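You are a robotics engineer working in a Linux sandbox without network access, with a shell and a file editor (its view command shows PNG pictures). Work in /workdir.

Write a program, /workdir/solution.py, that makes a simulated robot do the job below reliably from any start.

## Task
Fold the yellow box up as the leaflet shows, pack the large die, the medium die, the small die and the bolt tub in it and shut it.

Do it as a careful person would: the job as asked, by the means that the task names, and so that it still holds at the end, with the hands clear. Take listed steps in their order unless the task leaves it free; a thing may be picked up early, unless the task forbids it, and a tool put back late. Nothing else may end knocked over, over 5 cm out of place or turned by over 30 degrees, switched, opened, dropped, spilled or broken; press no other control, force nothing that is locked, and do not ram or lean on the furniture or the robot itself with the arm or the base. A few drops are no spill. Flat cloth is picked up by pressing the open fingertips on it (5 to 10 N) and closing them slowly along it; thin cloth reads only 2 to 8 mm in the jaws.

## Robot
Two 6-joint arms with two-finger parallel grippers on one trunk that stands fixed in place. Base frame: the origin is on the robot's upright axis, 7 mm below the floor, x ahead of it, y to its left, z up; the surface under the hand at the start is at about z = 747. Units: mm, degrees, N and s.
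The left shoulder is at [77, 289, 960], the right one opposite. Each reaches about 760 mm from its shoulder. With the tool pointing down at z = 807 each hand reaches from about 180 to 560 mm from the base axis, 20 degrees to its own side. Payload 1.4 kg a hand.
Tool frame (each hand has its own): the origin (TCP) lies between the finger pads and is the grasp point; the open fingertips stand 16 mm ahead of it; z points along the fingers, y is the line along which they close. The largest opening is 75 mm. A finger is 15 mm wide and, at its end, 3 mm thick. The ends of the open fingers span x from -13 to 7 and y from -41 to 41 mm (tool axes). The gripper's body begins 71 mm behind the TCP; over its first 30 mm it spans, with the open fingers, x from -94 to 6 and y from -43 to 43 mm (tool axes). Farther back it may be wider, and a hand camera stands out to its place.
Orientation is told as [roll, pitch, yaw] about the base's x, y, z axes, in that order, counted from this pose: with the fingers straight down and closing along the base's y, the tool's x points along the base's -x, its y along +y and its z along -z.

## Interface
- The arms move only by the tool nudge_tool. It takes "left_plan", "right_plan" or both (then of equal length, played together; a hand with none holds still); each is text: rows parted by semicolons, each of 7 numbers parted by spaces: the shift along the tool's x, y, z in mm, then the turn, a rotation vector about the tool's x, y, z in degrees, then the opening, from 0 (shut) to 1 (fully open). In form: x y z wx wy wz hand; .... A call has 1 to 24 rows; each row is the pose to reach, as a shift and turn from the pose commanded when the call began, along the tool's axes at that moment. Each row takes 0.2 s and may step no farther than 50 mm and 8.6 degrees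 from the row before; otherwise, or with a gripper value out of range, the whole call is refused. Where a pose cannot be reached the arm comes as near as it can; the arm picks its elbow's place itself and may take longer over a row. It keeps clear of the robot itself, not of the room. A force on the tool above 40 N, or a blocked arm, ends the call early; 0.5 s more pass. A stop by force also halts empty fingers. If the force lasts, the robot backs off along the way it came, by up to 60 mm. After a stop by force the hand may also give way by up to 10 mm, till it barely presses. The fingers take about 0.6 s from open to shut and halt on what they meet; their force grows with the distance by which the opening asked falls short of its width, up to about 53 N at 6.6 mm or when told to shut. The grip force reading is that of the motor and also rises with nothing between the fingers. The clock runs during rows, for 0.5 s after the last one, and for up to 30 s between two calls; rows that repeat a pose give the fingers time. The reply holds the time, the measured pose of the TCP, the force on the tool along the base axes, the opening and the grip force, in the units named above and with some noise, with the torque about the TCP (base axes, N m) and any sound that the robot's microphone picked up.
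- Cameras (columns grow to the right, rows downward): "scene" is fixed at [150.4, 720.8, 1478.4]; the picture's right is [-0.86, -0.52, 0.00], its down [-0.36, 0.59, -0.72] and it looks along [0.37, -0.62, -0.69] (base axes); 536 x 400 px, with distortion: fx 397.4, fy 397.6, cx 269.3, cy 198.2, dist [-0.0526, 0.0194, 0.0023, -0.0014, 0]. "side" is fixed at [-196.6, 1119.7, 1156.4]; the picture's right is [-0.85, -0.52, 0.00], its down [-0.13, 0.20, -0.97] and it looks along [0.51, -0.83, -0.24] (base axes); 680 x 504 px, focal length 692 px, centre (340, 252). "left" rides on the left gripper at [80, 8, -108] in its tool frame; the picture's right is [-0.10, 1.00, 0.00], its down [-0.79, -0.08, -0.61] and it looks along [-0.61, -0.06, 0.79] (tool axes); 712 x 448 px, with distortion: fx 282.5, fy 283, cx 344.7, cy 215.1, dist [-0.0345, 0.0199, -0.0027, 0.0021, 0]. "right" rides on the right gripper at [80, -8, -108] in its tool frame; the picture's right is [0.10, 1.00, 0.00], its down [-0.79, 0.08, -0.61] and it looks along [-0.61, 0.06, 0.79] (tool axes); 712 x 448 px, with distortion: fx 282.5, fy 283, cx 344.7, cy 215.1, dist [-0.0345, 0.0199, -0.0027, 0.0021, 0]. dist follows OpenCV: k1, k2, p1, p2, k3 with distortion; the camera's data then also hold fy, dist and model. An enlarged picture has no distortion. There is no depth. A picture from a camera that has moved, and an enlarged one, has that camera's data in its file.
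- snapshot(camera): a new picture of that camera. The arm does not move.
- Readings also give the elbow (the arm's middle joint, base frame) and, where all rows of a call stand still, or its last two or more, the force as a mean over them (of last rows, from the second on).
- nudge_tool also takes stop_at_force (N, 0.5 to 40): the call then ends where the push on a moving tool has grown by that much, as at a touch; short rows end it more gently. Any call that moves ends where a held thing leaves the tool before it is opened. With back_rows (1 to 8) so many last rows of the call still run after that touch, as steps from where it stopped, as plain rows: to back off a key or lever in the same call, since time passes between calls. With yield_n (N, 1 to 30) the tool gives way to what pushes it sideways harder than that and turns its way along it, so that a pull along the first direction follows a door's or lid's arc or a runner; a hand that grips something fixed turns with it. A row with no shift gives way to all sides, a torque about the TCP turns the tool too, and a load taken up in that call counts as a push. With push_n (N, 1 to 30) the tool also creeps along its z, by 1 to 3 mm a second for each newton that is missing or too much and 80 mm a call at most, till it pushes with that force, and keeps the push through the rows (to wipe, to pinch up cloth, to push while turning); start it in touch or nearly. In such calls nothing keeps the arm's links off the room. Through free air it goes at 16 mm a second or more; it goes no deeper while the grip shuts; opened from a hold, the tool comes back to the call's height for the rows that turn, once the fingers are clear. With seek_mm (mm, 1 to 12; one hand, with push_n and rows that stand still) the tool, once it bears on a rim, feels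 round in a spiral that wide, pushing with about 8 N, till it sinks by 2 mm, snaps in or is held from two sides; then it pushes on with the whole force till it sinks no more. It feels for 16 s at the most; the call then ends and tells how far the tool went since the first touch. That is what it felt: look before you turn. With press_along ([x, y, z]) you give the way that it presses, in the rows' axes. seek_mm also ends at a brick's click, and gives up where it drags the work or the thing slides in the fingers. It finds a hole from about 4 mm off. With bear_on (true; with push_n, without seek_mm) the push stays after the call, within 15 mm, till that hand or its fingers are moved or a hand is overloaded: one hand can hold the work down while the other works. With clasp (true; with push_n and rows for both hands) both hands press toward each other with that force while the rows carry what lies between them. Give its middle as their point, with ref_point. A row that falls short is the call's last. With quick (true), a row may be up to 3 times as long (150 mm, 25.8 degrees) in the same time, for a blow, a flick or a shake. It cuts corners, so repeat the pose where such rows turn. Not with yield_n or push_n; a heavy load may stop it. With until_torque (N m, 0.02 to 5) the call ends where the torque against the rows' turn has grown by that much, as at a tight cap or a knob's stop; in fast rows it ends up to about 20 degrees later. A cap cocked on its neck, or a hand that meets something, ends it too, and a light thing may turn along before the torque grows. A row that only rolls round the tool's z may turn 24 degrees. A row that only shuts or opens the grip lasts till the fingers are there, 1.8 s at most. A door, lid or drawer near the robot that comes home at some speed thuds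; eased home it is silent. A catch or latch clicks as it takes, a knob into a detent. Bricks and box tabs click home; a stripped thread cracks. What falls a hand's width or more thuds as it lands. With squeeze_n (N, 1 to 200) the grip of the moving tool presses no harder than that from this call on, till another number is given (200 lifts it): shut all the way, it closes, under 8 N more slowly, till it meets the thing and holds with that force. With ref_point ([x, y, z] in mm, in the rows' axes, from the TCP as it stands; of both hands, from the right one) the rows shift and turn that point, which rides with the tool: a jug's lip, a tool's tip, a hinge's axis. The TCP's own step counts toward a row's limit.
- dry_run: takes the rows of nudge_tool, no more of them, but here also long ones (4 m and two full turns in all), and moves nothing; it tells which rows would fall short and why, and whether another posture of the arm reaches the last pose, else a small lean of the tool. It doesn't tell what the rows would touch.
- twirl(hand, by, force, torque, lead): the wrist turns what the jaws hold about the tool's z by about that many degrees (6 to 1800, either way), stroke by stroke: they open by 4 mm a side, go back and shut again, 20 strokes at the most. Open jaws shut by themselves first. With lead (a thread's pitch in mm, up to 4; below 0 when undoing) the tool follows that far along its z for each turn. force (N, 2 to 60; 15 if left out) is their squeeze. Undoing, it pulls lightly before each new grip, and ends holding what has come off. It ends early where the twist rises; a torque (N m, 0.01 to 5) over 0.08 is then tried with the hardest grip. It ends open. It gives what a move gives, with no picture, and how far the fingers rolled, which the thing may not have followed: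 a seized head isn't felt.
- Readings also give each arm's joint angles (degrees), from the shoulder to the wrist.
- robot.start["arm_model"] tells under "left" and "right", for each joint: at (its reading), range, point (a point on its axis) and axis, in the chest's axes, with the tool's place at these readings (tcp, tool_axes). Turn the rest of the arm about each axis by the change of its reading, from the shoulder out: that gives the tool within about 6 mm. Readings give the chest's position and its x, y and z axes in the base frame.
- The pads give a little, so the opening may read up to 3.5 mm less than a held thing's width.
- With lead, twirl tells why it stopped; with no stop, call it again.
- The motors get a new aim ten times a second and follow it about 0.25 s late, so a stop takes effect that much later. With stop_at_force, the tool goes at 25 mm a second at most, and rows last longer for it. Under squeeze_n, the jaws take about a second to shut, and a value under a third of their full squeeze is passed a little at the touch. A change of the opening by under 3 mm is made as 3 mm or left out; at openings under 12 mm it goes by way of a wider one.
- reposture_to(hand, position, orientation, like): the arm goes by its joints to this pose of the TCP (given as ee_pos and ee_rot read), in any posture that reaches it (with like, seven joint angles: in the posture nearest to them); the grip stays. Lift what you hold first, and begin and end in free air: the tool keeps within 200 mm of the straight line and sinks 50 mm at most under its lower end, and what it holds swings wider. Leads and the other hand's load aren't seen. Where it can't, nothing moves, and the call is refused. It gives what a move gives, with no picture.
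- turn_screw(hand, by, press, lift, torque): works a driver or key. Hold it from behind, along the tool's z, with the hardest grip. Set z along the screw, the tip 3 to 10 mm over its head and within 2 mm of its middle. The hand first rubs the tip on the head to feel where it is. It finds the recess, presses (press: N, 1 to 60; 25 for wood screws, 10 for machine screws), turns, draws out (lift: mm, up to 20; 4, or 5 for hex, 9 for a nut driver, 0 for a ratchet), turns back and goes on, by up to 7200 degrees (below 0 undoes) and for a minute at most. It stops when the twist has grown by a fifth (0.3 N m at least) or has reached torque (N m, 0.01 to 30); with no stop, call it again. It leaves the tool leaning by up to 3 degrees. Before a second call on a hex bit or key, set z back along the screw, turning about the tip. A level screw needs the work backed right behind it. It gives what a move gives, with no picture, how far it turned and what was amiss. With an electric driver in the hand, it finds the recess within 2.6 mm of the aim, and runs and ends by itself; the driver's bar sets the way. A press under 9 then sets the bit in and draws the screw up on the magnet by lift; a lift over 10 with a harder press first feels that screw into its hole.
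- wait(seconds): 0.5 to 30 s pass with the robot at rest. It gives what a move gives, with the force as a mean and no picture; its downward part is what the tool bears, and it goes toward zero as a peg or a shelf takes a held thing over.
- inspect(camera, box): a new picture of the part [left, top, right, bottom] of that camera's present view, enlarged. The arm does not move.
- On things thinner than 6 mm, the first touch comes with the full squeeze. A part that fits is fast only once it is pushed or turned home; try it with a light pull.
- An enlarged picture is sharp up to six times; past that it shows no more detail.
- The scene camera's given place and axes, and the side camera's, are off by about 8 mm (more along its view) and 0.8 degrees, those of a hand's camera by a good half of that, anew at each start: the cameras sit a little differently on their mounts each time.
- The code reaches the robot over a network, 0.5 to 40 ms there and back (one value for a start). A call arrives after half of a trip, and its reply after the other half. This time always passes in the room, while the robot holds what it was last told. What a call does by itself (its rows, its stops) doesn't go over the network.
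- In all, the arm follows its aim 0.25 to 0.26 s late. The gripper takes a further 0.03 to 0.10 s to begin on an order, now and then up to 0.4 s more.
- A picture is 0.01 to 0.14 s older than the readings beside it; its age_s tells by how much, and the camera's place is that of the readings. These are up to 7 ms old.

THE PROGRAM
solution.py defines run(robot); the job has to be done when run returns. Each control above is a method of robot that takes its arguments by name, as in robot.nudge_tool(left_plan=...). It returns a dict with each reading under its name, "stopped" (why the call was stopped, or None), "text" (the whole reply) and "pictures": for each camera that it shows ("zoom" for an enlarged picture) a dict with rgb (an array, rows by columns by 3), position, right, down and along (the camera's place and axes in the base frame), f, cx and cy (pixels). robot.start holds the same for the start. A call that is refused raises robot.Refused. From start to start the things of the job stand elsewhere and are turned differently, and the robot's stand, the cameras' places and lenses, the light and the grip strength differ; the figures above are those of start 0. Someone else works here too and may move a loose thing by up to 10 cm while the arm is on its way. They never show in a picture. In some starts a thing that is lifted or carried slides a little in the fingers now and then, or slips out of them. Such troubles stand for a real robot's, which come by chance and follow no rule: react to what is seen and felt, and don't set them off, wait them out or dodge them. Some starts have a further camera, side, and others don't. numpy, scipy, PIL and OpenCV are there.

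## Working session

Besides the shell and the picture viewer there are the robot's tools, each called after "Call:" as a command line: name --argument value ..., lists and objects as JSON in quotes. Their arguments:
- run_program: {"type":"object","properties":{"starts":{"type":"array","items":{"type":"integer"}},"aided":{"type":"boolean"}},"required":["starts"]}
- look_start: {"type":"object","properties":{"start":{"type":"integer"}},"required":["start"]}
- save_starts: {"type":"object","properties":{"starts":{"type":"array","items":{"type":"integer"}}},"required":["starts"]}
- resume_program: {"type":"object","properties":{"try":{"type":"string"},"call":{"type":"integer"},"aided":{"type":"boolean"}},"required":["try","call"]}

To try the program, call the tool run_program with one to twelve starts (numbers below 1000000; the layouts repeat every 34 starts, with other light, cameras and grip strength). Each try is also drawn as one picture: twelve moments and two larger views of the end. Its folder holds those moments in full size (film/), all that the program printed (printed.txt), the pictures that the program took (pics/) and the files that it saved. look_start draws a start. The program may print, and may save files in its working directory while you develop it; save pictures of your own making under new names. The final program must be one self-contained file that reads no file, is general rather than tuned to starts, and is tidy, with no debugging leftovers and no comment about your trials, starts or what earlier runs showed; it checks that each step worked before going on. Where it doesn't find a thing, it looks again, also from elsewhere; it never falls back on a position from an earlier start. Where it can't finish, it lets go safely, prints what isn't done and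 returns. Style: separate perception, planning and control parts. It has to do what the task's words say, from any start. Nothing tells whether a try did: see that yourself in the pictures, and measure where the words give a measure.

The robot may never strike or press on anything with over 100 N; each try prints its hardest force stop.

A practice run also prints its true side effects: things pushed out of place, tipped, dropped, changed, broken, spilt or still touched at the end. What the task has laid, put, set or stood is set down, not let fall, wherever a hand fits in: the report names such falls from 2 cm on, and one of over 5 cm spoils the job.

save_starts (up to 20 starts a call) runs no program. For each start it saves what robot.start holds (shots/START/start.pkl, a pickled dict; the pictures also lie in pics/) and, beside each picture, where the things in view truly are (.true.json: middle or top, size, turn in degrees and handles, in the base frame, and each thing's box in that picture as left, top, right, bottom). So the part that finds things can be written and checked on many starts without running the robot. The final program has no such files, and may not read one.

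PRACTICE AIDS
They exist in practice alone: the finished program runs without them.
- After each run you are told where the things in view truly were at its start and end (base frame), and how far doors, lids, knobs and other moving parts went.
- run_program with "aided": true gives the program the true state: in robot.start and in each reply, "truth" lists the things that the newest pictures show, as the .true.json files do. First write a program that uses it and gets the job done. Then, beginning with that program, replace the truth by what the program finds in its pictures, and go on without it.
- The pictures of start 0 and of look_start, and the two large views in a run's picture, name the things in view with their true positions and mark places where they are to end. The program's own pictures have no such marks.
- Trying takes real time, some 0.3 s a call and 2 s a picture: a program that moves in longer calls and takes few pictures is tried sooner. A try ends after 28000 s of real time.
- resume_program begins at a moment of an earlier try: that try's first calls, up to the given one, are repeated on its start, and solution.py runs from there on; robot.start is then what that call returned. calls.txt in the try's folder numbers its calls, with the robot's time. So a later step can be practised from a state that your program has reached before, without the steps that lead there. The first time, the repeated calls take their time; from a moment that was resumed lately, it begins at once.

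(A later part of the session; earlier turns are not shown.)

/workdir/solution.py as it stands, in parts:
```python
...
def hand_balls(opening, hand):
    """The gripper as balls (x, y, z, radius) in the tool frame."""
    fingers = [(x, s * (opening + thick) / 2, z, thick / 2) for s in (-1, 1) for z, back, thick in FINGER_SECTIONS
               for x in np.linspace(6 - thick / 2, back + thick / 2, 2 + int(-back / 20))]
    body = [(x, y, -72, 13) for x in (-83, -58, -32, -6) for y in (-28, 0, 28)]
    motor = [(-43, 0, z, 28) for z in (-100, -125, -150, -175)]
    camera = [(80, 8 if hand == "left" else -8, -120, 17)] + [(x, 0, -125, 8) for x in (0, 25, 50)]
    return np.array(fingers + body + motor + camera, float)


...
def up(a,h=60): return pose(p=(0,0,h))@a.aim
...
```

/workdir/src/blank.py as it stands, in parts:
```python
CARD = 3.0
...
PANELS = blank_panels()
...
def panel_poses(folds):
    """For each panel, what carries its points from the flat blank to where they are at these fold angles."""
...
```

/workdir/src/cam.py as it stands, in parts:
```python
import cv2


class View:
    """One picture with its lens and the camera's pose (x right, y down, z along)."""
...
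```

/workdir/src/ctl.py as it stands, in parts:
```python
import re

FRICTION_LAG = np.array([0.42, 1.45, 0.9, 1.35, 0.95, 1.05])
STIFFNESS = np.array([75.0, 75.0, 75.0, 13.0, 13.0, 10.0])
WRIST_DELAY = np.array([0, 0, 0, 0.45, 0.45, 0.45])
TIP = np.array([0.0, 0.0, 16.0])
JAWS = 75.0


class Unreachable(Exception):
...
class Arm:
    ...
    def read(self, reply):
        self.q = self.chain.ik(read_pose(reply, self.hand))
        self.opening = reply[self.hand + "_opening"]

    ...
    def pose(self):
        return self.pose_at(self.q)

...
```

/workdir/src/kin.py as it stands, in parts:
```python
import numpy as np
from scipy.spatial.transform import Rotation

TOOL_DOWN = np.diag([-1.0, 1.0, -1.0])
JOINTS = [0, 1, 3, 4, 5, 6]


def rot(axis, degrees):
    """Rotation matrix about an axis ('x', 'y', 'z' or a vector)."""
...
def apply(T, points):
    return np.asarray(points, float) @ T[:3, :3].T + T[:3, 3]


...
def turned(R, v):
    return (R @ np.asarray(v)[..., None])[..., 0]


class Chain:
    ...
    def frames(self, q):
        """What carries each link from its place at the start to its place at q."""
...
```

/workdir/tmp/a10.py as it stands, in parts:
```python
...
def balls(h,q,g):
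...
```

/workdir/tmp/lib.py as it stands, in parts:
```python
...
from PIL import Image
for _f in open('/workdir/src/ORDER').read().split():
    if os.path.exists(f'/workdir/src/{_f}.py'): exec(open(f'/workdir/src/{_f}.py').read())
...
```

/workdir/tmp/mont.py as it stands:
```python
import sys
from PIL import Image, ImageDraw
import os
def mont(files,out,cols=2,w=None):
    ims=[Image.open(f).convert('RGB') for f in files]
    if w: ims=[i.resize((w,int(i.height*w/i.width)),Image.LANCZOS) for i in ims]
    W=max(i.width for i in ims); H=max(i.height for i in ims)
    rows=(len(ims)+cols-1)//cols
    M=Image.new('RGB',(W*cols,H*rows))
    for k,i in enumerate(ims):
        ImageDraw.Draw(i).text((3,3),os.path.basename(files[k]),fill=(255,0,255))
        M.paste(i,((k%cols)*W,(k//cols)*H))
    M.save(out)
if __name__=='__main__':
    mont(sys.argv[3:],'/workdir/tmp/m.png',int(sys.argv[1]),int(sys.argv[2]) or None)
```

View /workdir/tmp/m.png

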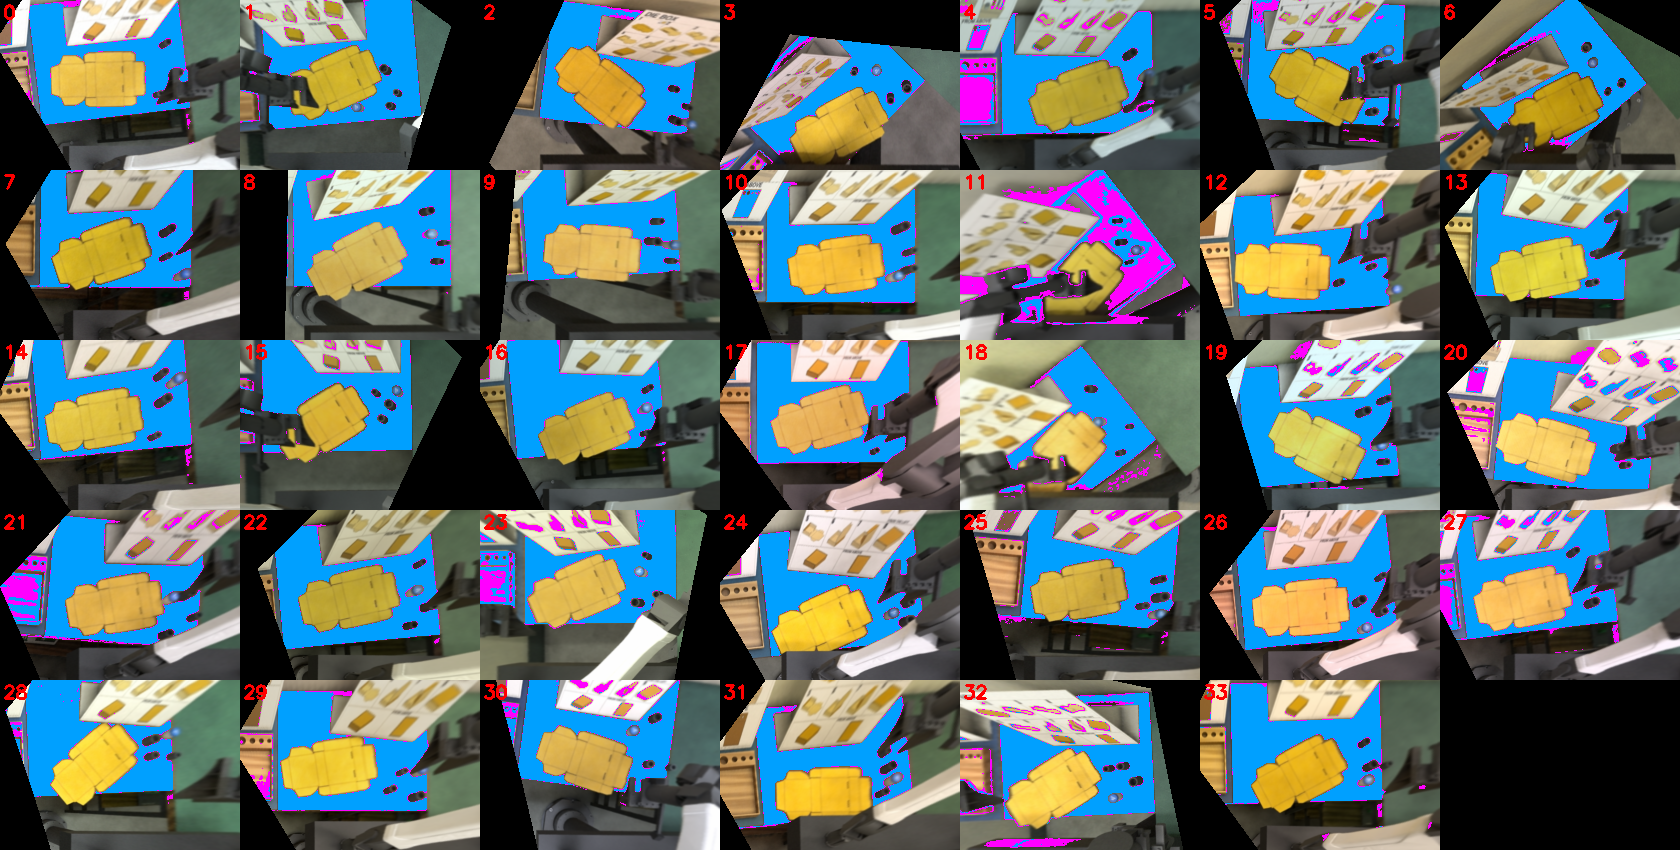

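```bash
cd /workdir && cp -r src src_old
cat > src/shape.py <<'E'
TRUNK_FRONT, TRUNK_TOP = 183.0, 858.0
FINGER_SECTIONS = ((14.5, -6, 3), (3, -15, 4.5), (-9, -26, 6.5), (-23, -43, 12), (-37, -64, 18), (-52, -90, 24))


def hand_balls(opening, hand):
    """The gripper as balls (x, y, z, radius) in the tool frame."""
    fingers = [(x, s * (opening + thick) / 2, z, thick / 2) for s in (-1, 1) for z, back, thick in FINGER_SECTIONS
               for x in np.linspace(6 - thick / 2, back + thick / 2, 2 + int(-back / 20))]
    body = [(x, y, -72, 13) for x in (-83, -58, -32, -6) for y in (-28, 0, 28)]
    motor = [(-43, 0, z, 28) for z in (-100, -125, -150, -175)]
    camera = [(x, 0, -125, 8) for x in (0, 25, 50)] + [(80, 8 if hand == "left" else -8, -120, 17)]
    return np.array(fingers + body + motor + camera, float)


def arm_balls(arm, q, opening, as_read=False):
    """Centres and radii of the balls that fill an arm: where it truly is, or where its motors read it to be."""
    chain = arm.chain
    F = chain.frames(q if as_read else q + arm.offset)
    shoulder, elbow, wrist, swivel = (turned(F[i][..., :3, :3], chain.points[i]) + F[i][..., :3, 3] for i in (1, 2, 3, 4))
    links = [swivel, (swivel + wrist) / 2, wrist] + [wrist + (elbow - wrist) * s for s in np.linspace(0.15, 1, 7)]
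    links += [elbow + (shoulder - elbow) * s for s in np.linspace(0.2, 1, 5)]
    hand, T = hand_balls(opening, arm.hand), F[-1] @ chain.tool
    centres = hand[:, :3] @ np.swapaxes(T[..., :3, :3], -1, -2) + T[..., None, :3, 3]
    return np.concatenate([centres, np.stack(links, -2)], -2), np.r_[hand[:, 3], 47, 44, 55, [45] * 12]


def trunk_clearance(balls):
    centres, radii = balls
    return (np.maximum(centres[..., 0] - TRUNK_FRONT, centres[..., 2] - TRUNK_TOP) - radii).min(-1)


def clearance(balls, others):
    """Least gap between each posture's balls and all the other balls."""
    (a, ra), (b, rb) = balls, others
    b, rb = b.reshape(-1, 3).astype(np.float32), np.broadcast_to(rb, b.shape[:-1]).ravel().astype(np.float32)
    a = a.astype(np.float32)
    squared = (a * a).sum(-1)[..., None] - 2 * a @ b.T + (b * b).sum(-1)
    return ((np.sqrt(np.abs(squared)) - rb).min(-1) - ra).min(-1)


def arm_clearance(arm, q, opening, other, other_q, other_opening):
    """Gap between postures of one arm and all given postures of the other, both truly and as the robot reckons it."""
    return np.minimum(*(clearance(arm_balls(arm, q, opening, as_read), arm_balls(other, other_q, other_opening, as_read))
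                        for as_read in (False, True)))


class Room:
    """A map of the table and of what stands on it, other than the box."""
    CELL = 6.0
    CORNER = np.array([0.0, -720.0])
    CELLS = np.stack(np.meshgrid(np.arange(170), np.arange(260), indexing="ij"), -1) * CELL + CORNER

    def __init__(self, level, table, fixtures):
        self.level, self.fixtures = level, fixtures
        self.inset = (distance_transform_edt(table) - distance_transform_edt(~table)) * self.CELL
        self.place_items([])

    def place_items(self, items):
        self.items, self.heights = items, self.fixtures.copy()
        for item in items:
            covered = np.linalg.norm(self.CELLS - item.place, axis=-1) < item.radius
            self.heights[covered] = np.maximum(self.heights[covered], item.height)
        free = self.heights[..., None] <= np.arange(70) * self.CELL
        free[0, 0] = False
        self.field = ((distance_transform_edt(free) - 0.5) * self.CELL).astype(np.float32)

    def cells_of(self, points):
        cells = np.rint((points - np.r_[self.CORNER, self.level][:points.shape[-1]]) / self.CELL).astype(int)
        return tuple(np.moveaxis(np.clip(cells, 0, np.array(self.field.shape[:points.shape[-1]]) - 1), -1, 0))

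    def distance(self, points):
        """From points to the nearest thing on the table."""
        return self.field[self.cells_of(points)]

    def support(self, points):
        """How far inside the table's edge these points lie."""
        return self.inset[self.cells_of(points[..., :2])]

    def clearance(self, balls):
        return (self.distance(balls[0]) - balls[1]).min(-1)
E
python3 - <<'E'
s=open('/workdir/src/blank.py').read()
s+='''

def panel_points(step=6.0):
    """Points that cover each panel of the flat blank."""
    points = {}
    for name, (_, _, _, outline) in PANELS.items():
        outline = np.array(outline, np.float32)
        xs, ys = (np.linspace(a, b, int((b - a) / step) + 2) for a, b in zip(outline.min(0), outline.max(0)))
        points[name] = np.array([(x, y, CARD / 2) for x in xs for y in ys
                                 if cv2.pointPolygonTest(outline, (float(x), float(y)), True) > -1])
    return points


PANEL_POINTS = panel_points()


class Box:
    """Where the box lies, and the angle of each crease. Its x runs from the near to the far side, its y to the lid."""

    def __init__(self, T, folds=None):
        self.pose, self.folds = T, {**dict.fromkeys(PANELS, 0.0), **(folds or {})}

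    def folded(self, folds):
        return Box(self.pose, {**self.folds, **folds})

    def moved(self, T):
        return Box(T, self.folds)

    def panels(self):
        return {name: self.pose @ T for name, T in panel_poses(self.folds).items()}

    def points(self, without=()):
        return np.vstack([apply(T, PANEL_POINTS[name]) for name, T in self.panels().items() if name not in without])

    def clearance(self, balls, without=()):
        """From balls to the parts of the box that stand up."""
        points = self.points(without)
        points = np.vstack([points[points[:, 2] > self.pose[2, 3] + 8], np.zeros(3)])
        return (np.minimum(cKDTree(points).query(balls[0], distance_upper_bound=120)[0], 120) - balls[1]).min(-1)
'''
open('/workdir/src/blank.py','w').write(s)
s=open('/workdir/src/kin.py').read()
s=s.replace('''import numpy as np
from scipy.spatial.transform import Rotation
''','''import re
from itertools import product

import cv2
import numpy as np
from scipy.ndimage import distance_transform_edt
from scipy.spatial import cKDTree
from scipy.spatial.transform import Rotation
''').replace('JOINTS = [0, 1, 3, 4, 5, 6]\n','JOINTS = [0, 1, 3, 4, 5, 6]\nTIP = np.array([0.0, 0.0, 16.0])\nJAWS = 75.0\n')
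open('/workdir/src/kin.py','w').write(s)
s=open('/workdir/src/cam.py').read().replace('import cv2\n\n\n','')
open('/workdir/src/cam.py','w').write(s)
s=open('/workdir/src/ctl.py').read().replace('import re\n\n','').replace('TIP = np.array([0.0, 0.0, 16.0])\nJAWS = 75.0\n','')
open('/workdir/src/ctl.py','w').write(s)
E
sed -i 's#/workdir/src/#/workdir/src_old/#g' tmp/lib.py; cp tmp/lib.py tmp/libold.py
ls runs/065_start10/pics | head -20; python3 tmp/mont.py 3 600 shots/3/pics/*left.png shots/3/pics/*right.png shots/3/pics/*side.png shots/15/pics/*left.png shots/15/pics/*right.png shots/15/pics/*side.png $(ls runs/065_start10/pics/*zoom.png | tail -5 | head -2) $(ls runs/074_start10/pics/*zoom.png | tail -1)
```

```text
244_scene.json
244_scene.png
245_scene.json
245_scene.png
252_scene.json
252_scene.png
254_scene.json
254_scene.png
256_zoom.json
256_zoom.png
258_zoom.json
258_zoom.png
260_zoom.json
260_zoom.png
262_zoom.json
262_zoom.png
264_zoom.json
264_zoom.png
266_zoom.json
266_zoom.png
```

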